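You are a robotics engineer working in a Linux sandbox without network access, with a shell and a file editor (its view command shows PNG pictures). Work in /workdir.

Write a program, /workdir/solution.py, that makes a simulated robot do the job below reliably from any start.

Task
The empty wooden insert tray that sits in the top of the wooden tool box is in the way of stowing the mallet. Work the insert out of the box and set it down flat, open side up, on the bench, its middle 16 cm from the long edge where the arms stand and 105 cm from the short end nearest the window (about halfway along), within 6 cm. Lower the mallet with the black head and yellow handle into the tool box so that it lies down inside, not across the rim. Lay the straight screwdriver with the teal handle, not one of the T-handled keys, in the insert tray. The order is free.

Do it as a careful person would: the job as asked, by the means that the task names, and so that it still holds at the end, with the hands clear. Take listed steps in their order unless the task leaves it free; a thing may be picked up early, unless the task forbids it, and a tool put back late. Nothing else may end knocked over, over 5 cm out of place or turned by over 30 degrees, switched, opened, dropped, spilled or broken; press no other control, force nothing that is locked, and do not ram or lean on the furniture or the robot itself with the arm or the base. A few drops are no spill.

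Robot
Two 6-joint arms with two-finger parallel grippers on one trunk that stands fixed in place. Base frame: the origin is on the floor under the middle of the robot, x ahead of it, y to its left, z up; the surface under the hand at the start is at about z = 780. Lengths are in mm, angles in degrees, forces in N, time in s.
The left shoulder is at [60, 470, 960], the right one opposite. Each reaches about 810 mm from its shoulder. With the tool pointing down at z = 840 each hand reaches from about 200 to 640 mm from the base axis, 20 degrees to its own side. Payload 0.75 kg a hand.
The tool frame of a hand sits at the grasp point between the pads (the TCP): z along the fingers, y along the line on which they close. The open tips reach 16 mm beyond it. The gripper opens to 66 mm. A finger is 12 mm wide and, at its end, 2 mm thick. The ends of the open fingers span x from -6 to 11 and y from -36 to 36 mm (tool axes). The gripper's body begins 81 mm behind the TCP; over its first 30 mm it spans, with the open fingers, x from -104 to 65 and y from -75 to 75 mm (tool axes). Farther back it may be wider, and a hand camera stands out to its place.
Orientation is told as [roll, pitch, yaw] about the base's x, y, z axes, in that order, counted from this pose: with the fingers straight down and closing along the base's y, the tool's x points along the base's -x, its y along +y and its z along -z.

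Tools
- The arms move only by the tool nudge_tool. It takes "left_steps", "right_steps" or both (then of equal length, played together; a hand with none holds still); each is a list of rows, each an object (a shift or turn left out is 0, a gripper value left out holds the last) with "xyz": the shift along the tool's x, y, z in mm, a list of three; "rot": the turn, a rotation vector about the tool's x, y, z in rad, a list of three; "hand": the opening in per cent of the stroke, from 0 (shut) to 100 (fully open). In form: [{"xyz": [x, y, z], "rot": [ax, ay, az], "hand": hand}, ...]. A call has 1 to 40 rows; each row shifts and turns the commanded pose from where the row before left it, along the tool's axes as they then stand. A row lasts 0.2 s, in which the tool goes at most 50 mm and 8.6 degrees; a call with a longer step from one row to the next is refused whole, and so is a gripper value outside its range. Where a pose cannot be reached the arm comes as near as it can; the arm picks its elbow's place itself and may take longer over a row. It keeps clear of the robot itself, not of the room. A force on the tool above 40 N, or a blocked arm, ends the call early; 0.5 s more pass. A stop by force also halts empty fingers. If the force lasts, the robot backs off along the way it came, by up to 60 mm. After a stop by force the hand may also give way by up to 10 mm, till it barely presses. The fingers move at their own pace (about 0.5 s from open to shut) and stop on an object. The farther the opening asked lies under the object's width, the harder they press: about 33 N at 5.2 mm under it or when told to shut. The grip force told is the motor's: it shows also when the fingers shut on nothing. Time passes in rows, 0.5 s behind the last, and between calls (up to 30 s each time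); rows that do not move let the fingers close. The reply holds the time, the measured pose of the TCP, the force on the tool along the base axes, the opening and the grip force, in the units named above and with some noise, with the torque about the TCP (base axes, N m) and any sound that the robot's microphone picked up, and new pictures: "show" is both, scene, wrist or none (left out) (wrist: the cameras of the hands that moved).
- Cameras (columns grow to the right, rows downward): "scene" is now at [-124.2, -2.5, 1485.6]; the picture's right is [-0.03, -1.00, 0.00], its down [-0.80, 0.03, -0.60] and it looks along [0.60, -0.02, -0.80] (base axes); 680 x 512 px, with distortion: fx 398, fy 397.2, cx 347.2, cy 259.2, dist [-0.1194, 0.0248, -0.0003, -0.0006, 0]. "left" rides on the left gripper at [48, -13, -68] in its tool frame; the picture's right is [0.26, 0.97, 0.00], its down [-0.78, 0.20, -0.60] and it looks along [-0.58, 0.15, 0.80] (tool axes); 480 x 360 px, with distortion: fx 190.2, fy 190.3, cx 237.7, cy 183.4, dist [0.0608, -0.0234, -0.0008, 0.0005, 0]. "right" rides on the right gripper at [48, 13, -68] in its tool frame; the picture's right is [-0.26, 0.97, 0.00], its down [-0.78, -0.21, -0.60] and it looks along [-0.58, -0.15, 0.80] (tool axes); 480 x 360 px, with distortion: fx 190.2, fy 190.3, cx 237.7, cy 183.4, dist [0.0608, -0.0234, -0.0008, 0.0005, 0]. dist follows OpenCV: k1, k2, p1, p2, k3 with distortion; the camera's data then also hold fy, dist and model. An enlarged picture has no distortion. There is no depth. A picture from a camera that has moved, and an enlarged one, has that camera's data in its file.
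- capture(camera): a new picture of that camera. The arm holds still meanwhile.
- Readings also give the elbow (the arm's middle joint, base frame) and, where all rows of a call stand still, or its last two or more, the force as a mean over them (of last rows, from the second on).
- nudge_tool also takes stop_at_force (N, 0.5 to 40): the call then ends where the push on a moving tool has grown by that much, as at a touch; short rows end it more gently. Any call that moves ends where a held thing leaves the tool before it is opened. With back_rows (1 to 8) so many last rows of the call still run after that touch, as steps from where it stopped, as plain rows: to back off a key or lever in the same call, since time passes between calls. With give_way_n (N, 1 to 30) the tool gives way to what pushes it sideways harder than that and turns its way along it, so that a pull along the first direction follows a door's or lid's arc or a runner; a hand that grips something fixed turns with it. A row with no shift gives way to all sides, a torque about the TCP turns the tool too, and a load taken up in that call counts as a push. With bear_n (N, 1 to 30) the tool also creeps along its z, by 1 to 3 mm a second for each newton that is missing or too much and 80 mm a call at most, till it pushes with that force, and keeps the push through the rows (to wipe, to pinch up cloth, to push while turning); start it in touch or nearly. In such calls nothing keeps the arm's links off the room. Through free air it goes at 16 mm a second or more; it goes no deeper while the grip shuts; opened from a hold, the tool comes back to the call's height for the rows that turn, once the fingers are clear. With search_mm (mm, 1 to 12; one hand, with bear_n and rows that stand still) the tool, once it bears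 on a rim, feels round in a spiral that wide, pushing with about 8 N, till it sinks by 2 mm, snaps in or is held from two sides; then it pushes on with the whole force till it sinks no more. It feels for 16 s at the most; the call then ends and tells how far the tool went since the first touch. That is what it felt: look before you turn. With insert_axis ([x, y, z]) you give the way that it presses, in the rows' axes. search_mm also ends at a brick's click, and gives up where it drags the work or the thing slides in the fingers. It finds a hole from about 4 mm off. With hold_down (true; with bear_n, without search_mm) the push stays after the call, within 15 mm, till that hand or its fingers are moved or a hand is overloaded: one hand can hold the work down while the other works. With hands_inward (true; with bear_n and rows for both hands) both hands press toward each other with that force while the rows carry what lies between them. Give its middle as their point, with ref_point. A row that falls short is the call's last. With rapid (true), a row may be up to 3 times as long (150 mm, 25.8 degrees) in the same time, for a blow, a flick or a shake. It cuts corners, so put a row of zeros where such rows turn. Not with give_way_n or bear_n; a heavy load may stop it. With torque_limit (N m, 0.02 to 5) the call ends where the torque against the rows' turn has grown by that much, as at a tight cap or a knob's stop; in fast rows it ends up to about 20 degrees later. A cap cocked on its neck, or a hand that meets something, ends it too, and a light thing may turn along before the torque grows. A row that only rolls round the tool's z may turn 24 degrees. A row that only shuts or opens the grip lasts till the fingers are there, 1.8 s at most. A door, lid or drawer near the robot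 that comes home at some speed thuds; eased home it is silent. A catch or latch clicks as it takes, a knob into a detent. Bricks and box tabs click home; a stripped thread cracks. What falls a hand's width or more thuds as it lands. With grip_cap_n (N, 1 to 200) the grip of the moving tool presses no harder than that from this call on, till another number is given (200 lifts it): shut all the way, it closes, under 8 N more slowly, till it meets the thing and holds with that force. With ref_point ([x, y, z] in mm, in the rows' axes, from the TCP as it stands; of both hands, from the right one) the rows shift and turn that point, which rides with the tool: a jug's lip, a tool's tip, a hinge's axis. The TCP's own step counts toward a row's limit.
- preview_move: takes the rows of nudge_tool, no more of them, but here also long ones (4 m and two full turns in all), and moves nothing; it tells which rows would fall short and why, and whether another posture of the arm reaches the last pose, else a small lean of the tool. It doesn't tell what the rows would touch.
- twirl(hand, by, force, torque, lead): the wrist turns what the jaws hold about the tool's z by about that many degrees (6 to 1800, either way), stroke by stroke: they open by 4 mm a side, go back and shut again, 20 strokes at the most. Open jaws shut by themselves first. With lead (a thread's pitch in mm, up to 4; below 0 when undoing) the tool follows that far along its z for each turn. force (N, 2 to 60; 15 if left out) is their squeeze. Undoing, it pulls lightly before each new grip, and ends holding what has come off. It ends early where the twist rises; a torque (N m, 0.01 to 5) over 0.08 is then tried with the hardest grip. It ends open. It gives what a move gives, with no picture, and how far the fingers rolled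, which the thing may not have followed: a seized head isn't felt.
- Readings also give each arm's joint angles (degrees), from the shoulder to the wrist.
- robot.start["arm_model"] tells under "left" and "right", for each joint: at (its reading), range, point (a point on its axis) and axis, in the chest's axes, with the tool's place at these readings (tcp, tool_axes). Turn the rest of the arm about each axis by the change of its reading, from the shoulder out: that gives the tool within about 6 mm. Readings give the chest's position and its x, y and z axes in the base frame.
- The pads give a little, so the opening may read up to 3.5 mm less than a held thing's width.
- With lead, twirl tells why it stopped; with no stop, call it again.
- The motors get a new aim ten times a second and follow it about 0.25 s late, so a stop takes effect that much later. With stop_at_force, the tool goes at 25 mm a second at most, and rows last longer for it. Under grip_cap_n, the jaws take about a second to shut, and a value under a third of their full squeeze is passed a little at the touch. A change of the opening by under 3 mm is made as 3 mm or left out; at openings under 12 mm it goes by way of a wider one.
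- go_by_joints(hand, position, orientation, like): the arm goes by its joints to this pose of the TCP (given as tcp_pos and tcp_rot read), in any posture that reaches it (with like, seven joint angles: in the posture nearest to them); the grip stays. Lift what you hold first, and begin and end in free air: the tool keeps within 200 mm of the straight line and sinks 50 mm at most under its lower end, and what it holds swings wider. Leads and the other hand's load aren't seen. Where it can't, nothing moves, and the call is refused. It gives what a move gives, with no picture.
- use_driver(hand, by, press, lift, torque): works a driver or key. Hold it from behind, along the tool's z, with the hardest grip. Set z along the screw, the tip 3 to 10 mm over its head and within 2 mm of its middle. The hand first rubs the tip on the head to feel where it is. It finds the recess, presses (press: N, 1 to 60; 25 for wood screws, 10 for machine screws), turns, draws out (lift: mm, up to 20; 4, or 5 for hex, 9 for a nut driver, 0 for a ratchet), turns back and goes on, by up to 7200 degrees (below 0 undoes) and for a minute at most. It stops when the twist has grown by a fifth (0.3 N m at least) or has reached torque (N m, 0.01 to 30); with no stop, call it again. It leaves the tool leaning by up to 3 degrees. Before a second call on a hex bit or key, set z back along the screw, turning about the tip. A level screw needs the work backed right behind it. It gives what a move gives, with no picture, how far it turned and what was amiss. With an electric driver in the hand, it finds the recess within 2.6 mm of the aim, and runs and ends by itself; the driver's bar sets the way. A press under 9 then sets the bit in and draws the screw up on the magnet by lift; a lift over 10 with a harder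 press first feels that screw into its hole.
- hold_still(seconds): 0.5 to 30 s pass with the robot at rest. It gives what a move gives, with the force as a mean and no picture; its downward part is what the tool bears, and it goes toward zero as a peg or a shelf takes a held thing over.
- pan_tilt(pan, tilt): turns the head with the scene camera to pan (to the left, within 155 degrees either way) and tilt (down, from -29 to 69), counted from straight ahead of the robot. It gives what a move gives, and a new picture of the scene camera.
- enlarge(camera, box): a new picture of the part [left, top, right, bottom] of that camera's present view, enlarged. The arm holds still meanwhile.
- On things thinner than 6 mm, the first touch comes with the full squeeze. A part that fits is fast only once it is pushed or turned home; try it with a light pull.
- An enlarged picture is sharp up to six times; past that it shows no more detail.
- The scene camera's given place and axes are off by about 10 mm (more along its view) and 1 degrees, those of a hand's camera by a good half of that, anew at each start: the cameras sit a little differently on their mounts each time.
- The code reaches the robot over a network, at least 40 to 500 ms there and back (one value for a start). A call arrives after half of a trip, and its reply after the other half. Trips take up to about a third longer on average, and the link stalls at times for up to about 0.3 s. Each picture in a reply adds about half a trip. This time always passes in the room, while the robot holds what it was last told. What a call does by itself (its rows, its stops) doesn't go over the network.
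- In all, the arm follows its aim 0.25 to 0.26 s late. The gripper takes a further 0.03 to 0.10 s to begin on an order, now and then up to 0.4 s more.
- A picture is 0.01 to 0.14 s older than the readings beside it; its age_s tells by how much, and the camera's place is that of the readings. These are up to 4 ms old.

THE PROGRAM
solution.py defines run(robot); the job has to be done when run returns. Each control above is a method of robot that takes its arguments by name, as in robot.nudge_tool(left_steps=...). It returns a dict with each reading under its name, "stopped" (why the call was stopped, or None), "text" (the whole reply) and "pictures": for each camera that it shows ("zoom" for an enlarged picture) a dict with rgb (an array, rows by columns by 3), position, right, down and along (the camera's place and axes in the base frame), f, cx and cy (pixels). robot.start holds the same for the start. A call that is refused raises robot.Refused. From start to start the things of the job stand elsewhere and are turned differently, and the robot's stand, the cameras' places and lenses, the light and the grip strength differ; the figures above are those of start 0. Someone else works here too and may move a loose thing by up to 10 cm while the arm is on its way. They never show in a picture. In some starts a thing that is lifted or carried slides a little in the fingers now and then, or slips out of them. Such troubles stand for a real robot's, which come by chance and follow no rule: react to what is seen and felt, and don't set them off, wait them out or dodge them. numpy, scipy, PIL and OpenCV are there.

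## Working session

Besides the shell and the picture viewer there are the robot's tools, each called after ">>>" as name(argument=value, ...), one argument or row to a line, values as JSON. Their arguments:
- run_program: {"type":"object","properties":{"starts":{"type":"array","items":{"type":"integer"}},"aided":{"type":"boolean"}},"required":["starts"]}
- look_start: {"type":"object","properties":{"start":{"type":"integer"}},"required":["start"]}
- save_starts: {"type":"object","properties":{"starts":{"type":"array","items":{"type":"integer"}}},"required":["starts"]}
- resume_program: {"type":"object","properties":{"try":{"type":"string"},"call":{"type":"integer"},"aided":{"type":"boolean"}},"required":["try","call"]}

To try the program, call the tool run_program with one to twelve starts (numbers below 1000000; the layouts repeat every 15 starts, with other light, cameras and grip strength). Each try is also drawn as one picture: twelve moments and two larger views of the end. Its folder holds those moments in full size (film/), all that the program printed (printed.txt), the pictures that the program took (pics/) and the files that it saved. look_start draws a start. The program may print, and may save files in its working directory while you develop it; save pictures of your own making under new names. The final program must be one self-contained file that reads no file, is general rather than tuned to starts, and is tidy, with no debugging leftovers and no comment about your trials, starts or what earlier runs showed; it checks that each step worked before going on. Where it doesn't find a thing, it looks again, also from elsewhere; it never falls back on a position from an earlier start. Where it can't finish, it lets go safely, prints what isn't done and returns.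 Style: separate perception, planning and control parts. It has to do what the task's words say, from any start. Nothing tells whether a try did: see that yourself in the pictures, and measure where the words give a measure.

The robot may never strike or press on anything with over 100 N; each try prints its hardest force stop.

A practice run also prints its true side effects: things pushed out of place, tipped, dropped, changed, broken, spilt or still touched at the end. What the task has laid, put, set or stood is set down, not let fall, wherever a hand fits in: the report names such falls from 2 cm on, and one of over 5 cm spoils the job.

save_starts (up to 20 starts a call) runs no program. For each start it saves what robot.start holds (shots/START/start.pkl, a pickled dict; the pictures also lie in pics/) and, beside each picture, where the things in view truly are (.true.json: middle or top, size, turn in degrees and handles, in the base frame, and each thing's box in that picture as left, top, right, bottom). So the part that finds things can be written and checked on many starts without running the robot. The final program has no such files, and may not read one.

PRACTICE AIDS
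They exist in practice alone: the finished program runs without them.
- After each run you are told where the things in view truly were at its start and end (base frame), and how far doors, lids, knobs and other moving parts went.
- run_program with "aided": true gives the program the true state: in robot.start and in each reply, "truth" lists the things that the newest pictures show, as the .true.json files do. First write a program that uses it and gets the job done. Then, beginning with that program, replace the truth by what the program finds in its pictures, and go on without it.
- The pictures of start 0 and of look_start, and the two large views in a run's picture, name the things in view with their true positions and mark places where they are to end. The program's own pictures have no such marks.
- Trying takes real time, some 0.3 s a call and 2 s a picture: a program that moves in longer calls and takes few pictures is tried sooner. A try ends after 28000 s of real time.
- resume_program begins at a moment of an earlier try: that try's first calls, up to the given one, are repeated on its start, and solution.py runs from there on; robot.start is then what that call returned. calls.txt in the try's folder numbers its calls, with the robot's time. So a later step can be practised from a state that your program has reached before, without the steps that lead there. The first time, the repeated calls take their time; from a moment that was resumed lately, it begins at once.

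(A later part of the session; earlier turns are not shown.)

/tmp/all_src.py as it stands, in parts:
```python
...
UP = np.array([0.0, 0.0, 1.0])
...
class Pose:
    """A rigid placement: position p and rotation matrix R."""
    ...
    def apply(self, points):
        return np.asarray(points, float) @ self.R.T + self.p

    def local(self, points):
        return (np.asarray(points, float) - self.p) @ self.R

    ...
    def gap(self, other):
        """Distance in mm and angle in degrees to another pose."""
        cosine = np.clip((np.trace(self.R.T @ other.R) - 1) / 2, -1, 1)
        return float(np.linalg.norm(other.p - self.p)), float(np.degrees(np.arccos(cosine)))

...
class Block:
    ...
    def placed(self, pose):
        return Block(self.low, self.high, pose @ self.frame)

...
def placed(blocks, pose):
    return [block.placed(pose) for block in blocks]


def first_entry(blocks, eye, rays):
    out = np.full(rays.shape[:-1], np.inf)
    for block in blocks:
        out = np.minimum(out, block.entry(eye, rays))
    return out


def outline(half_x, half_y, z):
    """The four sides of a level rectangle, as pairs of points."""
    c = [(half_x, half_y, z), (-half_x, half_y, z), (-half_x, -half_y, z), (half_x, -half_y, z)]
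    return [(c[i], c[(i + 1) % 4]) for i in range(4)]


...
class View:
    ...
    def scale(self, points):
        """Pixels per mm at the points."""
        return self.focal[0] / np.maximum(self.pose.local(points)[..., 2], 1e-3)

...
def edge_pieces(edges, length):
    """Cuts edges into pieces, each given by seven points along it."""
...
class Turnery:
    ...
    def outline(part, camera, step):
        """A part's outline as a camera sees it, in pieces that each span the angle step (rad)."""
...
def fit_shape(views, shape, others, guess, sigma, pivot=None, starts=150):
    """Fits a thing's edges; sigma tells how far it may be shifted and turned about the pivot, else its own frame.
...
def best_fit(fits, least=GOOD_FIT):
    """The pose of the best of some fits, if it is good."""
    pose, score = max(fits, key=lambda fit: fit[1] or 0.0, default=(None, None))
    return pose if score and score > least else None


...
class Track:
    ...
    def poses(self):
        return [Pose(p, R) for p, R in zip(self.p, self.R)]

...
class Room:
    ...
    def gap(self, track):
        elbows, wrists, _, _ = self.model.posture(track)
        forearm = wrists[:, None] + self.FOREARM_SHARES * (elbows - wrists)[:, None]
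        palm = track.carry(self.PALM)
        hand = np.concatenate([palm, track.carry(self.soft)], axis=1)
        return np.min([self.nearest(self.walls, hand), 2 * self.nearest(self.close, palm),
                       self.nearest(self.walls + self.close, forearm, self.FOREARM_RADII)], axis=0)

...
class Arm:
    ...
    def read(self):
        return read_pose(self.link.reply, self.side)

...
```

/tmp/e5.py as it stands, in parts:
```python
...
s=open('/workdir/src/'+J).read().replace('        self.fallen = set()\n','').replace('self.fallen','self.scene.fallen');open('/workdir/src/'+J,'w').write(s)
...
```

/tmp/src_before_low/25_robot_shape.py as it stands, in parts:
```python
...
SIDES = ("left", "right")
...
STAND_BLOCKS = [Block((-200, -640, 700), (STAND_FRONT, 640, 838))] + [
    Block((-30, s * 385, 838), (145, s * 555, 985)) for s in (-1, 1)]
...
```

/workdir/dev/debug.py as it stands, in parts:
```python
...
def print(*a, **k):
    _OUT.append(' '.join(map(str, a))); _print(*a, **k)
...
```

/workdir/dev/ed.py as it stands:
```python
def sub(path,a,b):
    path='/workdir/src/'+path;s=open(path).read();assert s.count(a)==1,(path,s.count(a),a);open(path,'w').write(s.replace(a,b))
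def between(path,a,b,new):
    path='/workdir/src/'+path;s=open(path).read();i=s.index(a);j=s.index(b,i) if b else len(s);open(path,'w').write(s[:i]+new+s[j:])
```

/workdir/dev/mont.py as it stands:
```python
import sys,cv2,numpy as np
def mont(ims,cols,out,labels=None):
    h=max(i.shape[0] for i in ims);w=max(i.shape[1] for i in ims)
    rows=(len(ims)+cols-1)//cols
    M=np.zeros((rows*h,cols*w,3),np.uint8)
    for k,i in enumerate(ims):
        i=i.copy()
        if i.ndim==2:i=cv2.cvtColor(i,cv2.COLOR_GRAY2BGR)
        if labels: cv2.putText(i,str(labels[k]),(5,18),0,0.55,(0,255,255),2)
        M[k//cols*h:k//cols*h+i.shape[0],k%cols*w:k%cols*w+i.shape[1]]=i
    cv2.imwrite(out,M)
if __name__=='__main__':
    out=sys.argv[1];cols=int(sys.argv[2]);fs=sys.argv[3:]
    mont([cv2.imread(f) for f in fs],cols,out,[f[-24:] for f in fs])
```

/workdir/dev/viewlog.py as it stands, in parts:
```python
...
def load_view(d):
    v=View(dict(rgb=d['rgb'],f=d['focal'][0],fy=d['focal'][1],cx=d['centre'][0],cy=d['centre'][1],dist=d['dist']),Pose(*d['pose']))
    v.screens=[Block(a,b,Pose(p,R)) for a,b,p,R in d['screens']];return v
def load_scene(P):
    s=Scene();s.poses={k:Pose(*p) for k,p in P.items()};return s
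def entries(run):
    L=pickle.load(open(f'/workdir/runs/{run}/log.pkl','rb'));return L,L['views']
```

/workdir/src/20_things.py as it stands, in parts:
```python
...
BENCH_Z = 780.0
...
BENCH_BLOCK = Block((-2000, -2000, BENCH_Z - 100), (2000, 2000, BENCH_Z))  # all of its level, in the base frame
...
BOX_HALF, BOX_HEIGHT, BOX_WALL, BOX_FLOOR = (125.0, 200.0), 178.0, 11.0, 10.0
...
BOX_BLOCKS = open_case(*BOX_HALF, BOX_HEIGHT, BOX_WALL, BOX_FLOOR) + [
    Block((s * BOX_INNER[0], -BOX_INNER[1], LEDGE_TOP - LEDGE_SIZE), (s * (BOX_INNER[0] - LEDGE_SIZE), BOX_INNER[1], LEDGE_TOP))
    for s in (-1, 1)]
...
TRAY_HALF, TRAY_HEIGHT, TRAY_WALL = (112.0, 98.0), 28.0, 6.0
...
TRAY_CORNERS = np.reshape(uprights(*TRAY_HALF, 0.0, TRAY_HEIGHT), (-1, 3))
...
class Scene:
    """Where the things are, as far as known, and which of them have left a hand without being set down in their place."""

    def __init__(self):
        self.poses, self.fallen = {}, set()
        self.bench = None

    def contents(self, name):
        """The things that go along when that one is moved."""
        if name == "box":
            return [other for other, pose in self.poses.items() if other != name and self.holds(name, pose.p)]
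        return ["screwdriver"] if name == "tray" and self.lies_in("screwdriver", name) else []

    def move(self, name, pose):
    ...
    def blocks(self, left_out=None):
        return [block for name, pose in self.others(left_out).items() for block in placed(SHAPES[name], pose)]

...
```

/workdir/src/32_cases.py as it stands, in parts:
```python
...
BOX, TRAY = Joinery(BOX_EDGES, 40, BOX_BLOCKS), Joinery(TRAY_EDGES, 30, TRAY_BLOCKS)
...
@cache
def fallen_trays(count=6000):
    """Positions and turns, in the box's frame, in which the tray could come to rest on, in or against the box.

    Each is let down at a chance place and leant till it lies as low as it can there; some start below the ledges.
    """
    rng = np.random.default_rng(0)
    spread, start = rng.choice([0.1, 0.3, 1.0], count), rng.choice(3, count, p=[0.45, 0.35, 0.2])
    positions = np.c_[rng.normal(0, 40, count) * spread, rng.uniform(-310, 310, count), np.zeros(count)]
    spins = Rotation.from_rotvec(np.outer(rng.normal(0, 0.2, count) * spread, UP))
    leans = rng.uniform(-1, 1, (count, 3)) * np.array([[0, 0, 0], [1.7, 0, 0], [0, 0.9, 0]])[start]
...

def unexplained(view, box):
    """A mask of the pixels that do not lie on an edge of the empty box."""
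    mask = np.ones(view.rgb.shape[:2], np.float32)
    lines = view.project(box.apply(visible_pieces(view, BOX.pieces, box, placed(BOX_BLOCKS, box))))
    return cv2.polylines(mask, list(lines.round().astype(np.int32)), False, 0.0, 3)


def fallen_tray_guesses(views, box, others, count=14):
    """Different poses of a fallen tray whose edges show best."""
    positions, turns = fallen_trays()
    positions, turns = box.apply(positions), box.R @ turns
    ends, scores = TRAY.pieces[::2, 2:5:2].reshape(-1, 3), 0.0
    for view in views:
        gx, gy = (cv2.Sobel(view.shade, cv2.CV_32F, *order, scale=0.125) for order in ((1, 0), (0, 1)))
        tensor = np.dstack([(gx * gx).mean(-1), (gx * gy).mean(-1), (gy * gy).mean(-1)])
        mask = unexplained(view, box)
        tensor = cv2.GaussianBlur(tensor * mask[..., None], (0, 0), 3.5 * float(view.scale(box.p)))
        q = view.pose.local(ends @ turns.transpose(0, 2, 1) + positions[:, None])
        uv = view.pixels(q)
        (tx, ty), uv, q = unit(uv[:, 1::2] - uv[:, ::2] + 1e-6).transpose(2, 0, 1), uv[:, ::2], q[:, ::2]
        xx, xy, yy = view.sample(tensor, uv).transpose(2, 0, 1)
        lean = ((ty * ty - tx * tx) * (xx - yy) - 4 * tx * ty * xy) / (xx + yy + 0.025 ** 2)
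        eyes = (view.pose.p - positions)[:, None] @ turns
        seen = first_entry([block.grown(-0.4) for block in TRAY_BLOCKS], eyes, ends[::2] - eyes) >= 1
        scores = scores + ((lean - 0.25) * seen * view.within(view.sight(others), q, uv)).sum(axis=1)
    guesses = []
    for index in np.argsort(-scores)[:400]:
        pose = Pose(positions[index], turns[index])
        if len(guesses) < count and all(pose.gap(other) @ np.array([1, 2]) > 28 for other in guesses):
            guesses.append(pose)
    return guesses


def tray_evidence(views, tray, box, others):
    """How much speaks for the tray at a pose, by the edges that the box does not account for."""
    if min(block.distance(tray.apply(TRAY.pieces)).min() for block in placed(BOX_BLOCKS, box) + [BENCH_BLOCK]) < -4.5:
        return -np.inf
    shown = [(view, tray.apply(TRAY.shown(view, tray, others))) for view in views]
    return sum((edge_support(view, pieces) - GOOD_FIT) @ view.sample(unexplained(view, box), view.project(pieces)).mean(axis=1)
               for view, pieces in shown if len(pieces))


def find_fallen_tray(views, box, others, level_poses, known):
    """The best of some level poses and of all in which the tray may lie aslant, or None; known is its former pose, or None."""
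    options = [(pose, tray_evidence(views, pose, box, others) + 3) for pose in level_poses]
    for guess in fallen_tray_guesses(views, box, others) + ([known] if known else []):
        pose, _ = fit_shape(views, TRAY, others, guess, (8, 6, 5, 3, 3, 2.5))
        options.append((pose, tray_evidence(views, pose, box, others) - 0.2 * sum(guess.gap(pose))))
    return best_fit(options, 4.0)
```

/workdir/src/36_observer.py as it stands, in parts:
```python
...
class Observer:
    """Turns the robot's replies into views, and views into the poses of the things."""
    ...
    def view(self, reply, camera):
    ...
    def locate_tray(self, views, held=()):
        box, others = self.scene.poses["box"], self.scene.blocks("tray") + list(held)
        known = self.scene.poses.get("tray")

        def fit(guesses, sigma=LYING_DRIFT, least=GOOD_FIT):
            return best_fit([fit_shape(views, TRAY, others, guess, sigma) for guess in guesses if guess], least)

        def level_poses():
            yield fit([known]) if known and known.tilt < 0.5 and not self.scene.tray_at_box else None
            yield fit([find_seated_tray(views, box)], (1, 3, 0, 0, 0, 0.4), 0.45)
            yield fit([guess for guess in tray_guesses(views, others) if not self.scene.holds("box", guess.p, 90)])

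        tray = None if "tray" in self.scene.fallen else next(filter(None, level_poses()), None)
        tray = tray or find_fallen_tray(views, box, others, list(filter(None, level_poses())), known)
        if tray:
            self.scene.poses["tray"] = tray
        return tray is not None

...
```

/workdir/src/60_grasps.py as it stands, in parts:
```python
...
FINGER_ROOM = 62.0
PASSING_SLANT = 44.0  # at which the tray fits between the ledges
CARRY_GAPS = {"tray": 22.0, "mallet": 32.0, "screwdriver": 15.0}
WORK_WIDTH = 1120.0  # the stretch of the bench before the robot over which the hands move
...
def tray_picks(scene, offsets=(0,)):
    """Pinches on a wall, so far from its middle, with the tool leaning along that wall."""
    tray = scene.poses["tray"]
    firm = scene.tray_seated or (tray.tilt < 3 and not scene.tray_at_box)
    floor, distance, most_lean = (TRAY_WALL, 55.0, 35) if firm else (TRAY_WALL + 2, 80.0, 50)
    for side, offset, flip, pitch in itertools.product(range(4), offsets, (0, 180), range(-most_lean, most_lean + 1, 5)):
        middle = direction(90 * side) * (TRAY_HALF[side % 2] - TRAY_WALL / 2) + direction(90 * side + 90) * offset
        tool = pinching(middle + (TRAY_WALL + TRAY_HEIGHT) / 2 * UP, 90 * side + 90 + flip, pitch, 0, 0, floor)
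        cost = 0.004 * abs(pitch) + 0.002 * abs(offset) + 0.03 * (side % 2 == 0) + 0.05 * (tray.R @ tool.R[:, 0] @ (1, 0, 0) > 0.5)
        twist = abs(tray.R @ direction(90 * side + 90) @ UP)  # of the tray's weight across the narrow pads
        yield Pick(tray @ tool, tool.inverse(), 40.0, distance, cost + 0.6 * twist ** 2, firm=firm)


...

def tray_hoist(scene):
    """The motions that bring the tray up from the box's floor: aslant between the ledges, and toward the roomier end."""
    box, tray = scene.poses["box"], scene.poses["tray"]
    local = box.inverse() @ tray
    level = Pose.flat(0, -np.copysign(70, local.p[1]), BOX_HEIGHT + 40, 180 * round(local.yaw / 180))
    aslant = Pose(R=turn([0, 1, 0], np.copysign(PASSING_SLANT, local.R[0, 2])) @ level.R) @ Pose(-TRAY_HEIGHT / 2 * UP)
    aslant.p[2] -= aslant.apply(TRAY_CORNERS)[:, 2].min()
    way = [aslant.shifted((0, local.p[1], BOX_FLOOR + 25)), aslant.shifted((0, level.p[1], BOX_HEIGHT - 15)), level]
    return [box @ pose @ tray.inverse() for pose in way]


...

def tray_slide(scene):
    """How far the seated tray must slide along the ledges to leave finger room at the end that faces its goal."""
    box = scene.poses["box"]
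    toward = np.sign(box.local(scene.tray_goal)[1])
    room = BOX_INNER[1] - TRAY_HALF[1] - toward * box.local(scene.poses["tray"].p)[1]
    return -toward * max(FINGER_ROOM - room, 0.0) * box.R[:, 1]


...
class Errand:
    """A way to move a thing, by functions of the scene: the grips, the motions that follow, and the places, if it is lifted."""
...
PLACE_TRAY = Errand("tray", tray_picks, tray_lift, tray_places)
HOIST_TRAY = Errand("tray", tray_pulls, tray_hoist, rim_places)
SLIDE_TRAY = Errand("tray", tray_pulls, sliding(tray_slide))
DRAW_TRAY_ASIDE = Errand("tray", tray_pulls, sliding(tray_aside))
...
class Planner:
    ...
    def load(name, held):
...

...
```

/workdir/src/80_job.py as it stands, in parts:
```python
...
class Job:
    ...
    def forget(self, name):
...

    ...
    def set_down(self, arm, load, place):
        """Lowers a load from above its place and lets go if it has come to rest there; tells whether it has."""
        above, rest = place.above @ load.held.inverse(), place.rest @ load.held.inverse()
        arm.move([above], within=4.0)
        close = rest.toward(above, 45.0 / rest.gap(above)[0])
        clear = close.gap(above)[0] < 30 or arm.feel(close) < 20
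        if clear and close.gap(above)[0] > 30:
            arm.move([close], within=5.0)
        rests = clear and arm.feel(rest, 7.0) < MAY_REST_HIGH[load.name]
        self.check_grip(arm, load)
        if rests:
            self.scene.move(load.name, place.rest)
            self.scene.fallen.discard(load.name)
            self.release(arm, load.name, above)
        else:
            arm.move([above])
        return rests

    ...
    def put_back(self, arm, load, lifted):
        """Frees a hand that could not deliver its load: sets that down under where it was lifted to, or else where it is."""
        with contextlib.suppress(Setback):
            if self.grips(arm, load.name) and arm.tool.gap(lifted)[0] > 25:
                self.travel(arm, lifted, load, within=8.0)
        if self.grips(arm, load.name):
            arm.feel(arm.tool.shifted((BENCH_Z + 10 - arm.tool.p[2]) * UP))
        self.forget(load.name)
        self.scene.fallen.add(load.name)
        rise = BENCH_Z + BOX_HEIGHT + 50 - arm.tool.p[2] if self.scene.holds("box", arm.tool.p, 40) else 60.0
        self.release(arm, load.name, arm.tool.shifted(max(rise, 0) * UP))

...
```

View /workdir/runs/026_start169/film.png

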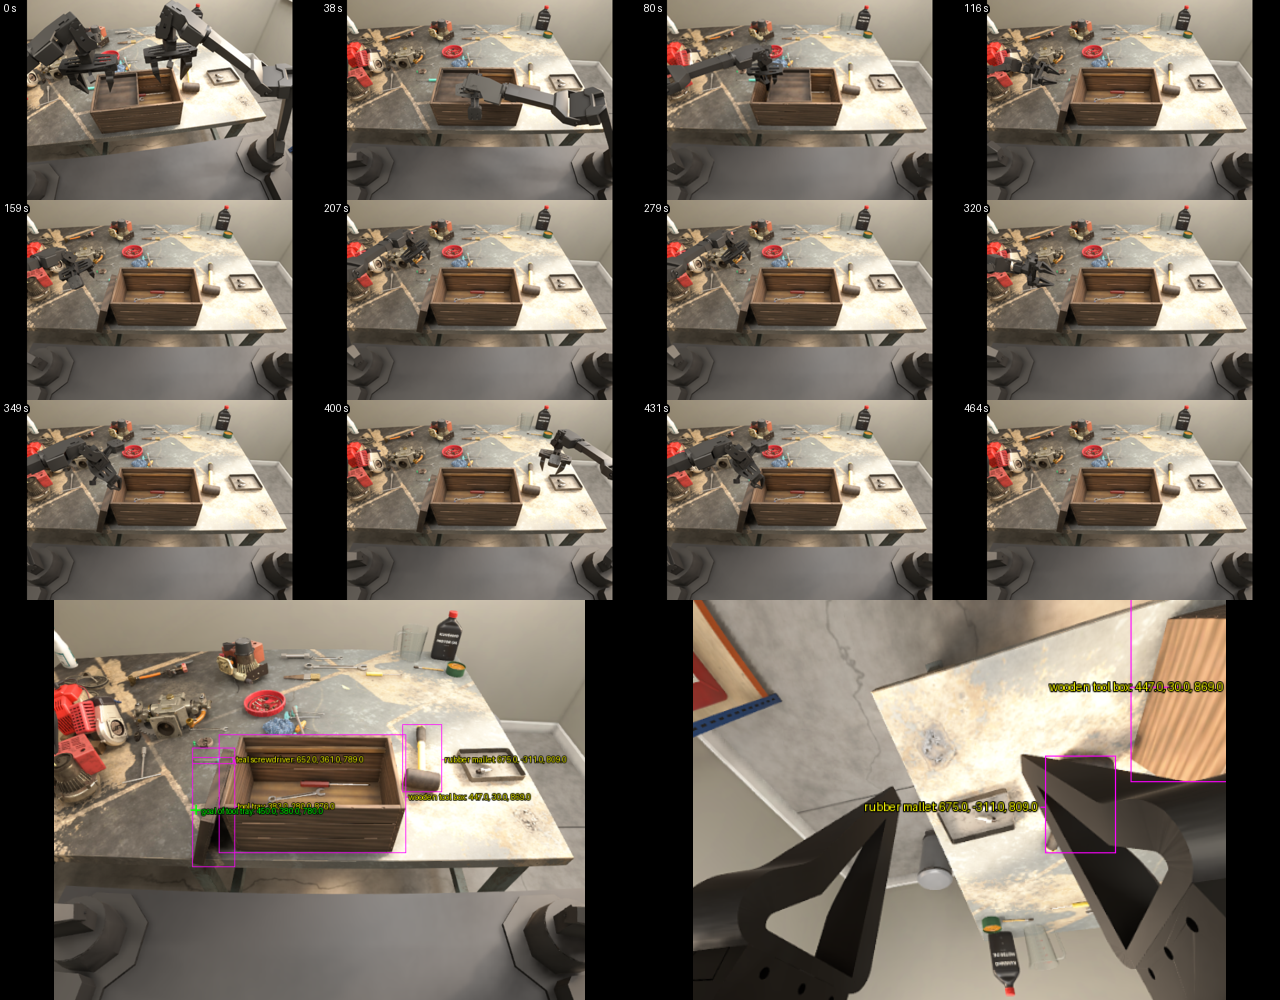

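```bash
cd /workdir && sed -n '/^class Block/,/^def best_fit/p' src/10_geometry.py | head -120; grep -n "STAND" src/25_robot_shape.py; sed -n '/^def edge_pieces/,$p' src/30_camera.py | head -170; grep -l "tray has moved\|tray is not where" runs/0[0-2]*/printed.txt | tr '\n' ' '
```

```text
class Block:
    """A cuboid between two corners given in a frame."""

    def __init__(self, low, high, frame=None):
        self.low, self.high = np.minimum(low, high).astype(float), np.maximum(low, high).astype(float)
        self.frame = frame or Pose()

    def placed(self, pose):
        return Block(self.low, self.high, pose @ self.frame)

    def grown(self, margin):
        return Block(self.low - margin, self.high + margin, self.frame)

    def distance(self, points):
        """Signed distance of points from the surface."""
        q = self.frame.local(points)
        d = np.maximum(self.low - q, q - self.high)
        return np.linalg.norm(np.maximum(d, 0), axis=-1) + np.minimum(d.max(axis=-1), 0)

    def entry(self, eye, rays):
        """How many times its length each ray from the eye goes before it meets the block."""
        origin, rays = self.frame.local(eye), rays @ self.frame.R
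        rays = np.where(np.abs(rays) < 1e-9, 1e-9, rays)
        a, b = (self.low - origin) / rays, (self.high - origin) / rays
        near, far = np.minimum(a, b), np.maximum(a, b)
        enter = np.maximum(np.maximum(near[..., 0], near[..., 1]), near[..., 2])
        leave = np.minimum(np.minimum(far[..., 0], far[..., 1]), far[..., 2])
        return np.where((enter < leave) & (leave > 0), enter, np.inf)

    def skin(self, step):
        """Points spread over the surface."""
        axes = [np.linspace(a, b, int(np.ceil((b - a) / step)) + 1) for a, b in zip(self.low, self.high)]
        grid = np.stack(np.meshgrid(*axes, indexing="ij"), -1).reshape(-1, 3)
        outer = (np.isclose(grid, self.low) | np.isclose(grid, self.high)).any(axis=1)
        return self.frame.apply(grid[outer])


class Turned:
    """A convex turned part: (station, radius) pairs along the x axis of a frame, flattened in z by oval."""

    def __init__(self, profile, frame=None, oval=1.0):
        self.frame, self.oval = frame or Pose(), oval
        self.stations, self.radii = np.array(profile, float).T
        x = np.union1d(self.stations, np.arange(self.stations[0], self.stations[-1], 12.0))[:, None, None]
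        angles = np.linspace(0, 2 * np.pi, 48, endpoint=False)
        circle = np.c_[0 * angles, np.cos(angles), oval * np.sin(angles)]
        self.mesh = self.frame.apply(np.interp(x, self.stations, self.radii) * circle + x * (1, 0, 0)).reshape(-1, 3)

    def hides(self, eye, points):
        q = self.frame.local(points - np.arange(1.5, 130, 4.0)[:, None, None] * unit(points - eye))
        radii = np.interp(q[..., 0], self.stations, self.radii, 0, 0)
        return (np.hypot(q[..., 1], q[..., 2] / self.oval) < radii - 0.8).any(axis=0)


def bar(a, b, radius):
    """A block of square section from point a to point b."""
    along = unit(b - a)
    side = unit(np.cross(UP if abs(along[2]) < 0.99 else [1.0, 0, 0], along))
    frame = Pose(a, np.column_stack([along, side, np.cross(along, side)]))
    return Block((0, -radius, -radius), (np.linalg.norm(b - a), radius, radius), frame)


def placed(blocks, pose):
    return [block.placed(pose) for block in blocks]


def first_entry(blocks, eye, rays):
    out = np.full(rays.shape[:-1], np.inf)
    for block in blocks:
        out = np.minimum(out, block.entry(eye, rays))
    return out


def outline(half_x, half_y, z):
    """The four sides of a level rectangle, as pairs of points."""
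    c = [(half_x, half_y, z), (-half_x, half_y, z), (-half_x, -half_y, z), (half_x, -half_y, z)]
    return [(c[i], c[(i + 1) % 4]) for i in range(4)]


def uprights(half_x, half_y, low, high):
    return [((sx * half_x, sy * half_y, low), (sx * half_x, sy * half_y, high)) for sx in (-1, 1) for sy in (-1, 1)]


def open_case(half_x, half_y, height, wall, floor):
    """Floor and four walls of an open case that stands on its frame's origin."""
    blocks = [Block((-half_x, -half_y, 0), (half_x, half_y, floor))]
    for s in (-1, 1):
        blocks.append(Block((s * half_x, -half_y, 0), (s * (half_x - wall), half_y, height)))
        blocks.append(Block((-half_x, s * half_y, 0), (half_x, s * (half_y - wall), height)))
    return blocks


def skin(blocks, step):
    return np.concatenate([block.skin(step) for block in blocks])


9:STAND_FRONT = 182.0
10:STAND_BLOCKS = [Block((-200, -640, 700), (STAND_FRONT, 640, 838))] + [
def edge_pieces(edges, length):
    """Cuts edges into pieces, each given by seven points along it."""
    pieces = []
    for a, b in np.array(edges, float):
        count = max(1, round(np.linalg.norm(b - a) / length))
        shares = (np.arange(count)[:, None] + PIECE_SHARES) / count
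        pieces.append(a + shares[..., None] * (b - a))
    return np.concatenate(pieces)


def edge_candidates(view, uv, normals, reach, keep=7):
    """Offsets and strengths of the colour steps that run parallel to each projected piece."""
    offsets = np.arange(-reach, reach + 0.25, 0.5)
    strips = view.sample(view.shade, uv[:, :, None] + offsets[:, None] * normals[:, None, None])
    slopes = np.gradient(strips, 0.5, axis=2)
    profile = np.linalg.norm(np.median(slopes, axis=1), axis=-1) / np.sqrt(3)
    inner = profile[:, 1:-1]
    peaks = np.where((inner >= profile[:, :-2]) & (inner > profile[:, 2:]), inner, 0.0)
    best = np.argsort(-peaks, axis=1)[:, :keep]
    left, top, right = (np.take_along_axis(profile, best + i, 1) for i in range(3))
    place = offsets[best + 1] + 0.25 * (left - right) / np.minimum(left - 2 * top + right, -1e-9)
    height = np.take_along_axis(peaks, best, 1)
    return np.where(height > 0, place, 1e3), height ** 2 / (height ** 2 + 0.035 ** 2)


def piece_normals(uv):
    return unit(uv[:, -1] - uv[:, 0]) @ np.array([[0, 1.0], [-1, 0]])


def edge_support(view, pieces):
    """From 0 to 1, how clear an edge lies right on each piece."""
    uv = view.project(pieces)
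    place, strength = edge_candidates(view, uv, piece_normals(uv), 4, 3)
    return (strength * np.exp(-0.5 * (place / 1.2) ** 2)).max(axis=1)


def fit_edges(measures, sigma, starts=150):
    """Finds the parameters, zero beforehand give or take sigma, that lay model edges onto picture edges.

    measures holds (view, locate) pairs; locate(parameters) gives the visible pieces in the camera's frame.
    Returns the parameters, the share of the pieces that found an edge, and the parameters' covariance.
    """
    sigma = np.asarray(sigma, float)
    size = len(sigma)
    rng = np.random.default_rng(0)
    best = np.zeros(size)
    for widths, count in (((8, 6, 4, 3, 2.5, 2, 1.5, 1.5), starts), ((3, 2.5, 2, 1.5, 1.2, 1.2), starts // 4), ((1.2, 1.0, 1.0, 1.0), 1)):
        parts = []
        for view, locate in measures:
            uv = view.pixels(locate(best * sigma))
            normals = piece_normals(uv)
            moved = [view.pixels(locate((best + 0.02 * e) * sigma)[:, 3]) - uv[:, 3] for e in np.eye(size)]
            slope = np.einsum("kmi,mi->mk", np.array(moved), normals) / 0.02
            spread = np.median(np.linalg.norm(slope, axis=1))
            reach = int(np.clip(3 * spread + 5, 8, 70)) if count == starts else 10
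            parts.append((slope, *edge_candidates(view, uv, normals, reach, 12)))
        slope, place, strength = (np.concatenate(part) for part in zip(*parts))
        scatter = 1.0 if count == starts else min(1.0, 3.0 / np.median(np.linalg.norm(slope, axis=1)))
        steps = rng.normal(size=(count, size)) * scatter
        steps[0] = 0
        for width in widths:
            miss = place - (steps @ slope.T)[..., None]
            pull = strength * np.exp(-0.5 * (miss / width) ** 2)
            pick = pull.argmax(axis=2)[..., None]
            support = np.take_along_axis(pull, pick, 2)[..., 0]
            weight = support / max(width, 1.0) ** 2
            normal = np.einsum("nm,mi,mj->nij", weight, slope, slope, optimize=True) + np.eye(size)
            right = (weight * np.take_along_axis(miss, pick, 2)[..., 0]) @ slope - (best + steps)
            steps = steps + np.linalg.solve(normal, right[..., None])[..., 0]
        winner = np.argmax(support.sum(axis=1) - 0.25 * ((best + steps) ** 2).sum(axis=1))
        best = best + steps[winner]
    return best * sigma, float(support[winner].mean()), np.linalg.inv(normal[winner]) * np.outer(sigma, sigma)


def visible_pieces(view, pieces, pose, blocks):
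    """The pieces of a thing's edges that show in a view; blocks are what may hide them."""
    points = pose.apply(pieces)
    uv = view.project(points)
    seen = view.shows(points, [block.grown(-0.4) for block in blocks]).all(axis=1)
    return pieces[seen & (np.linalg.norm(uv[:, -1] - uv[:, 0], axis=1) > 4)]


class Joinery:
    """The edges of a thing that is made of blocks."""

    def __init__(self, edges, length, blocks):
        self.pieces, self.blocks = edge_pieces(edges, length), blocks

    def shown(self, view, pose, others):
        return visible_pieces(view, self.pieces, pose, others + placed(self.blocks, pose))


class Turnery:
    """The outline of a thing that is made of turned parts."""

    PIECE_PIXELS = 14

    def __init__(self, parts):
        self.parts = parts

    @staticmethod
    def outline(part, camera, step):
        """A part's outline as a camera sees it, in pieces that each span the angle step (rad)."""
        q = camera.local(part.mesh)
        q = q[(q[:, 2] > 15) & (np.abs(q[:, :2]).max(axis=1) < 2.5 * q[:, 2])]
        if len(q) < 3:
            return np.zeros((0, 7, 3))
        flat = np.c_[q[:, :2], np.ones(len(q))] / q[:, 2:]
        ring = cv2.convexHull(flat[:, :2].astype(np.float32), returnPoints=False)[:, 0]
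        ring = flat[np.r_[ring, ring[0]]]
        along = np.r_[0, np.cumsum(np.linalg.norm(np.diff(ring[:, :2], axis=0), axis=1))]
        count = max(6, int(along[-1] / step))
        at = (np.arange(count)[:, None] + PIECE_SHARES) * along[-1] / count
        u, v, w = (np.interp(at, along, column) for column in ring.T)
        return camera.apply(np.stack([u / w, v / w, 1 / w], axis=-1))

    def shown(self, view, pose, others):
        camera = pose.inverse() @ view.pose
        pieces = np.concatenate([self.outline(part, camera, self.PIECE_PIXELS / view.focal[0]) for part in self.parts])
        pieces = visible_pieces(view, pieces, pose, others)
        for part in self.parts:
            pieces = pieces[~part.hides(camera.p, pieces[:, ::3].reshape(-1, 3)).reshape(-1, 3).any(axis=1)]
        return pieces


def fit_shape(views, shape, others, guess, sigma, pivot=None, starts=150):
    """Fits a thing's edges; sigma tells how far it may be shifted and turned about the pivot, else its own frame.

    Returns the pose and the share of the edges that were found, which is None if too little is in sight.
    """
    sigma = np.array(sigma, float)
    free = np.eye(6)[sigma > 0]
    pivot, score = pivot or guess, None
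    offset = pivot.inverse() @ guess
    for scale in (1.0, 0.35, 0.15):
        shown = [(view, offset.apply(shape.shown(view, pivot @ offset, others))) for view in views]
        if sum(len(seen) for _, seen in shown) < 10:
            return pivot @ offset, None
        measures = [(view, lambda x, frame=view.pose.inverse() @ pivot, p=seen: (frame @ Pose.small(x @ free)).apply(p))
                    for view, seen in shown if len(seen)]
        x, score, _ = fit_edges(measures, sigma[sigma > 0] * scale, starts)
        pivot = pivot @ Pose.small(x @ free)
    return pivot @ offset, score


def best_fit(fits, least=GOOD_FIT):
    """The pose of the best of some fits, if it is good."""
    pose, score = max(fits, key=lambda fit: fit[1] or 0.0, default=(None, None))
    return pose if score and score > least else None


runs/026_start165/printed.txt runs/026_start169/printed.txt 
```

```bash
cd /workdir && cat dev/t61.py; cat dev/lib.py | head -40; cat dev/ed.py
```

```text
import pickle,numpy as np
D=pickle.load(open('/tmp/D.pkl','rb'))
print([ (n,nv,round(min(o[0] for o in out))) for n,nv,out in D])
for b,c,k,u,m in [(.3,0,0,0,0),(.5,0,0,1,0),(.6,0,0,1,0),(.5,.45,1,1,0),(.6,.45,1,1,0),(.6,.45,1,1,.1),(.55,.45,1,1,.2),(.5,.45,1,1,.2),(.6,.6,1,1,.1),(.65,.45,1,1,.1)]:
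    res=[]
    for n,nv,out in D:
        def ev(o):
            s,w,h,pen=o[2]
            return -99 if pen<-8 else (s*w-b*(w if u else 1)).sum()+k*(c-h).sum()-m*sum(o[3])
        o=max(out,key=ev);res.append((nv,round(o[0]),round(ev(o))))
    print((b,c,k,u,m));print('   ',' '.join(f'{e}({v})' for nv,e,v in res if nv==1));print('   ',' '.join(f'{e}({v})' for nv,e,v in res if nv==2))
import glob,pickle,sys,json
sys.path.insert(0,'/workdir/dev')
from mont import mont
_src=''.join(open(f).read() for f in sorted(glob.glob('/workdir/src/*.py')))
open('/tmp/all_src.py','w').write(_src)
exec(compile(_src,'/tmp/all_src.py','exec'))
np.set_printoptions(precision=1,suppress=True,linewidth=200)
BOX_PIECES,TRAY_PIECES=BOX.pieces,TRAY.pieces
def bgr(a): return np.ascontiguousarray(a[...,::-1])
def draw(view,sets,scale=1,gain=1.0):
    im=cv2.resize(bgr(np.clip(view.rgb*gain,0,255).astype(np.uint8)),None,fx=scale,fy=scale,interpolation=cv2.INTER_CUBIC)
    for pts,col in sets:
        for u,v in (view.project(np.reshape(pts,(-1,3)))+0.5)*scale-0.5:
            if abs(u)<5000 and abs(v)<5000: cv2.circle(im,(int(round(u)),int(round(v))),0 if scale<2 else 1,col,-1)
    return im
def truth_of(things,T=None):
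    T={} if T is None else T
    for t in things:
        if 'centre' in t or t['name']=='stone workbench':T[t['name']]=t
    return T
def shot_truth(i):
    T={}
    for c in ['scene','left','right']: truth_of(json.load(open(f'/workdir/shots/{i}/pics/000_{c}.true.json'))['things'],T)
    return T
def true_scene(T):
    s=Scene();b=T['wooden tool box'];t=T['tool tray']
    s.poses['box']=Pose.flat(*b['centre'][:2],780,b['yaw']+90)@Pose((-7,0,0));s.poses['tray']=Pose.flat(*t['centre'][:2],t['centre'][2]-14,t['yaw']+90)
    if 'rubber mallet' in T:
        m=T['rubber mallet'];c=np.array(m['centre'])+direction(m['yaw'])*130.5;s.poses['mallet']=lying_mallet(c[0],c[1],m['yaw']+180,m['foot_top_z'][0])
    if 'teal screwdriver' in T:
        m=T['teal screwdriver'];c=np.array(m['centre'])-direction(m['yaw'])*42.5;s.poses['screwdriver']=lying_driver(c[0],c[1],m['yaw'],m['foot_top_z'][0])
    w=T['stone workbench']['top'];s.bench=Pose.flat(w[0]-610,w[1]-1060,780,0)
    return s
def desc(tool):
    z=tool.R[:,2];return f"{tool.p} xyaw {heading(tool.R[:,0]):.0f} tilt {np.degrees(np.arccos(-z[2])):.0f} to {heading(-z):.0f}"
def observer(start,scene=None): return Observer({h:ArmModel(start,h) for h in SIDES},scene or Scene())
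def raw_view(rep,start,c): return observer(start).view(rep,c)
def true_view(rep,start,c,s):
    v=raw_view(rep,start,c);org=read_pose(rep,c) if c!='scene' else v.pose;rel=org.inverse()@v.pose
    pieces=np.concatenate([s.poses['box'].apply(BOX_PIECES),s.poses['tray'].apply(TRAY_PIECES)])
def sub(path,a,b):
    path='/workdir/src/'+path;s=open(path).read();assert s.count(a)==1,(path,s.count(a),a);open(path,'w').write(s.replace(a,b))
def between(path,a,b,new):
    path='/workdir/src/'+path;s=open(path).read();i=s.index(a);j=s.index(b,i) if b else len(s);open(path,'w').write(s[:i]+new+s[j:])
```

```bash
cd /workdir && sed -n 9,16p src/25_robot_shape.py && cat > /tmp/e.py <<'EOF'
import sys; sys.path.insert(0,'/workdir/dev')
from ed import *
between('32_cases.py','@cache\ndef fallen_trays','def unexplained','''def resting_trays(blocks, fell, count=8000):
    """Positions and turns in which the tray could come to rest on some blocks after a fall from a pose.

    Each is let down at a chance place and leant till it lies as low as it can there.
    """
    rng = np.random.default_rng(0)
    spread = rng.choice([0.15, 0.5, 1.0], (count, 1))
    positions = fell.p + rng.normal(0, (50, 55, 0), (count, 3)) * spread ** [1, 0.5, 1]
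    spins = Rotation.from_rotvec((np.radians(fell.yaw) + rng.normal(0, 0.2, (count, 1)) * spread) * UP)
    leans = rng.uniform(-1.7, 1.7, (count, 1)) * rng.choice([0, 1], (count, 1)) * (1, 0, 0)
    hull = np.concatenate([edge_pieces(outline(*TRAY_HALF, 0), 42).reshape(-1, 3), TRAY_CORNERS])
    ticks, sky = np.arange(-400, 401, 2.0), BENCH_Z + BOX_HEIGHT + 10
    grid = np.dstack([*np.meshgrid(fell.p[0] + ticks, fell.p[1] + ticks, indexing="ij"), np.full((len(ticks),) * 2, sky)])
    tops = sky - first_entry(blocks, grid, -UP)

    def let_down(leans):
        turns = (Rotation.from_rotvec(leans) * spins).as_matrix()
        points = hull @ turns.transpose(0, 2, 1) + positions[:, None]
        x, y = np.clip((points - grid[0, 0])[..., :2] / 2 + 0.5, 0, len(ticks) - 1).astype(int).transpose(2, 0, 1)
        return (tops[x, y] - points[..., 2]).max(axis=1) + TRAY_HEIGHT / 3 * turns[:, 2, 2], turns

    lowest = let_down(leans)[0]
    for index, step in enumerate(np.geomspace(0.1, 0.01, 50)):
        trial = leans + np.outer(rng.normal(0, step, count), np.eye(3)[index % 2])
        heights = let_down(trial)[0]
        leans, lowest = np.where((heights < lowest)[:, None], trial, leans), np.minimum(heights, lowest)
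    turns = let_down(leans)[1]
    return positions + np.outer(lowest - TRAY_HEIGHT / 3 * turns[:, 2, 2], UP), turns


''')
sub('32_cases.py','''def fallen_tray_guesses(views, box, others, count=14):
    """Different poses of a fallen tray whose edges show best."""
    positions, turns = fallen_trays()
    positions, turns = box.apply(positions), box.R @ turns
''','''def fallen_tray_guesses(views, box, others, fell, count=14):
    """Different poses whose edges show best, of a tray that fell from a pose."""
    positions, turns = resting_trays(supports(box), fell)
''')
sub('32_cases.py','3.5 * float(view.scale(box.p)))','3.5 * view.focal[0] / max(view.pose.gap(fell)[0], 200.0))')
sub('32_cases.py','def resting_trays(','''def supports(box):
    """What a falling tray may land on."""
    return placed(BOX_BLOCKS, box) + STAND_BLOCKS[:1] + [BENCH_BLOCK]


def resting_trays(''')
sub('32_cases.py','for block in placed(BOX_BLOCKS, box) + [BENCH_BLOCK]) < -4.5','for block in supports(box)) < -8')
between('32_cases.py','def find_fallen_tray',None,'''def find_fallen_tray(views, box, others, fell, level_poses, known):
    """The best of some level poses and of all in which the tray may lie aslant, or None; known is its former pose, or None."""
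    options = [(pose, tray_evidence(views, pose, box, others) + 3) for pose in level_poses]
    for guess in fallen_tray_guesses(views, box, others, fell) + ([known] if known else []):
        pose, _ = fit_shape(views, TRAY, others, guess, (8, 6, 5, 3, 3, 2.5))
        options.append((pose, tray_evidence(views, pose, box, others) - 0.2 * sum(guess.gap(pose))))
    return best_fit(options, 4.0)


''')
sub('36_observer.py','''        tray = None if "tray" in self.scene.fallen else next(filter(None, level_poses()), None)
        tray = tray or find_fallen_tray(views, box, others, list(filter(None, level_poses())), known)
''','''        if "tray" in self.scene.fallen:
            tray = find_fallen_tray(views, box, others, self.scene.fallen["tray"], list(filter(None, level_poses())), known)
        else:
            tray = next(filter(None, level_poses()), None)
''')
sub('20_things.py','''    """Where the things are, as far as known, and which of them have left a hand without being set down in their place."""

    def __init__(self):
        self.poses, self.fallen = {}, set()
''','''    """Where the things are, as far as known, and where those left a hand that were not set down in their place."""

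    def __init__(self):
        self.poses, self.fallen = {}, {}
''')
sub('80_job.py','self.scene.fallen.discard(load.name)','self.scene.fallen.pop(load.name, None)')
sub('80_job.py','''        self.forget(load.name)
        self.scene.fallen.add(load.name)
''','''        self.scene.fallen[load.name] = arm.tool @ load.held
        self.forget(load.name)
''')
between('60_grasps.py','def tray_hoist','def tray_slide','')
sub('60_grasps.py','HOIST_TRAY = Errand("tray", tray_pulls, tray_hoist, rim_places)\n','')
sub('60_grasps.py','PASSING_SLANT = 44.0  # at which the tray fits between the ledges\n','')
sub('60_grasps.py','(TRAY_WALL + 2, 80.0, 50)','(TRAY_WALL - 1, 80.0, 50)')
EOF
python /tmp/e.py; grep -n "cache" src/*.py
cat > dev/t64.py <<'EOF'
# fallen-tray finder on logged glances
from viewlog import *
import time,re
def cases(runs):
    for run in runs:
        L,V=entries(run)
        txt=open(f'runs/{run}/dbg.txt').read()
        log=L['log']
        drops=[]
        for m in re.finditer(r'\[(\d+)\][^\n]*\nTrying again: the tray has slipped out',txt): drops.append(int(m.group(1)))
        for n in drops:
            # pose where it fell: last tray pose known + hand pose at the drop
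            prev=[e for e in V if e[0]<n and 'tray' in e[4]][-1]
            k=max(i for i in range(n-3) if any(r.get('hand')==0 for h in SIDES for r in log[i][1].get(h+'_steps',[])) and 4<log[i][2]['left_gripper_width']<8)
            p0=np.array(log[k][2]['left_tcp_pos']);p1=np.array(log[n-1][2]['left_tcp_pos'])
            t=Pose(*prev[4]['tray']);fell=Pose(t.p+(p1-p0)*[1,1,0],t.R)
            end=min([d for d in drops if d>n]+[10**6]);seen=set()
            for e in V:
                if n<e[0]<end-8 and e[1]=='locate' and e[2]=='tray' and e[0] not in seen:
                    seen.add(e[0]);yield run,e,fell
if __name__=='__main__':
    lim=int(sys.argv[1]);cnt={}
    for run,e,fell in cases(sys.argv[2:]):
        key=(run,tuple(fell.p));cnt[key]=cnt.get(key,0)+1
        if cnt[key]>lim: continue
        views=[load_view(d) for d in e[3]];s=load_scene(e[4]);s.poses.pop('tray',None);s.fallen['tray']=fell
        o=Observer({},s);t0=time.time();ok=o.locate_tray(views);c,yaw,tilt=e[6]['tray']
        msg=''
        if ok:
            p=s.poses['tray'];msg=f"err {p.apply((0,0,14))-c-(0,0,14)} tilt {p.tilt:.0f} ev {tray_evidence(views,p,s.poses['box'],s.blocks('tray')):.0f}"
        print(run,e[0],len(views),'fell',s.poses['box'].local(fell.p)[:2].round(),'true',s.poses['box'].local(c+(0,0,14)).round(),tilt,msg,f'{time.time()-t0:.0f}s',flush=True)
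EOF
ls runs | grep 024; timeout 550 python dev/t64.py 7 026_start165 026_start169
```

```text
STAND_FRONT = 182.0
STAND_BLOCKS = [Block((-200, -640, 700), (STAND_FRONT, 640, 838))] + [
    Block((-30, s * 385, 838), (145, s * 555, 985)) for s in (-1, 1)]


def finger_blocks(opening):
    steps = ((TIP, 2, -4, 10, 7), (2, -14, -8, 15, 14), (-14, -30, -11, 18, 23), (-30, -44, -13, 23, 31), (-44, -81, -18, 30, 42))
    return [Block((x0, s * opening / 2, z0), (x1, s * (opening / 2 + thick), z1))
src/00_head.py:12:from functools import cache, cached_property
src/30_camera.py:27:    @cached_property
024_start135
024_start136
024_start137
024_start138
024_start139
024_start140
024_start141
024_start142
024_start143
024_start144
024_start145
024_start146
026_start165 53 1 fell [  2. 117.] true [ -1. 129. 192.] 0 err [1.6 2.9 1.3] tilt 1 ev 17 6s
026_start165 57 2 fell [  2. 117.] true [ -1. 129. 192.] 0 err [-4.7  2.   5.3] tilt 3 ev 9 7s
026_start165 72 1 fell [  3. 346.] true [-85. 331.  46.] 15 err [ 1.6  3.7 -0. ] tilt 15 ev 16 7s
026_start165 77 2 fell [  3. 346.] true [-86. 331.  46.] 15 err [ 3.   4.2 -1.3] tilt 14 ev 10 8s
026_start165 80 2 fell [  3. 346.] true [-86. 331.  46.] 15 err [ 1.6  4.1 -0. ] tilt 15 ev 16 8s
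026_start165 84 2 fell [  3. 346.] true [-86. 331.  46.] 15 err [ 1.8  3.8 -0.2] tilt 15 ev 16 7s
026_start165 88 2 fell [  3. 346.] true [-85. 332.  46.] 15 err [1.5 3.  0.1] tilt 15 ev 13 8s
026_start165 90 1 fell [  3. 346.] true [-86. 332.  46.] 15 err [1.6 2.1 0.7] tilt 15 ev 17 7s
026_start165 95 2 fell [  3. 346.] true [-86. 332.  46.] 15  8s
026_start169 60 1 fell [  1. 262.] true [-53. 248.  96.] 67 err [-16.4  -1.6   9.5] tilt 67 ev 9 6s
026_start169 64 2 fell [  1. 262.] true [-53. 248.  96.] 67 err [ 1.3  6.2 -2.9] tilt 67 ev 13 7s
026_start169 66 2 fell [  1. 262.] true [-53. 248.  96.] 67 err [-16.1  -1.5   9.2] tilt 67 ev 10 8s
026_start169 68 2 fell [  1. 262.] true [-53. 248.  96.] 67 err [2.8 5.  1.3] tilt 66 ev 13 8s
026_start169 70 1 fell [  1. 262.] true [-53. 248.  96.] 67 err [-16.4  -1.6   9.5] tilt 67 ev 9 6s
026_start169 76 2 fell [  1. 262.] true [-53. 248.  96.] 67  8s
026_start169 79 2 fell [  1. 262.] true [-53. 248.  96.] 67 err [-10.7  -0.4   7.6] tilt 67 ev 19 8s
```

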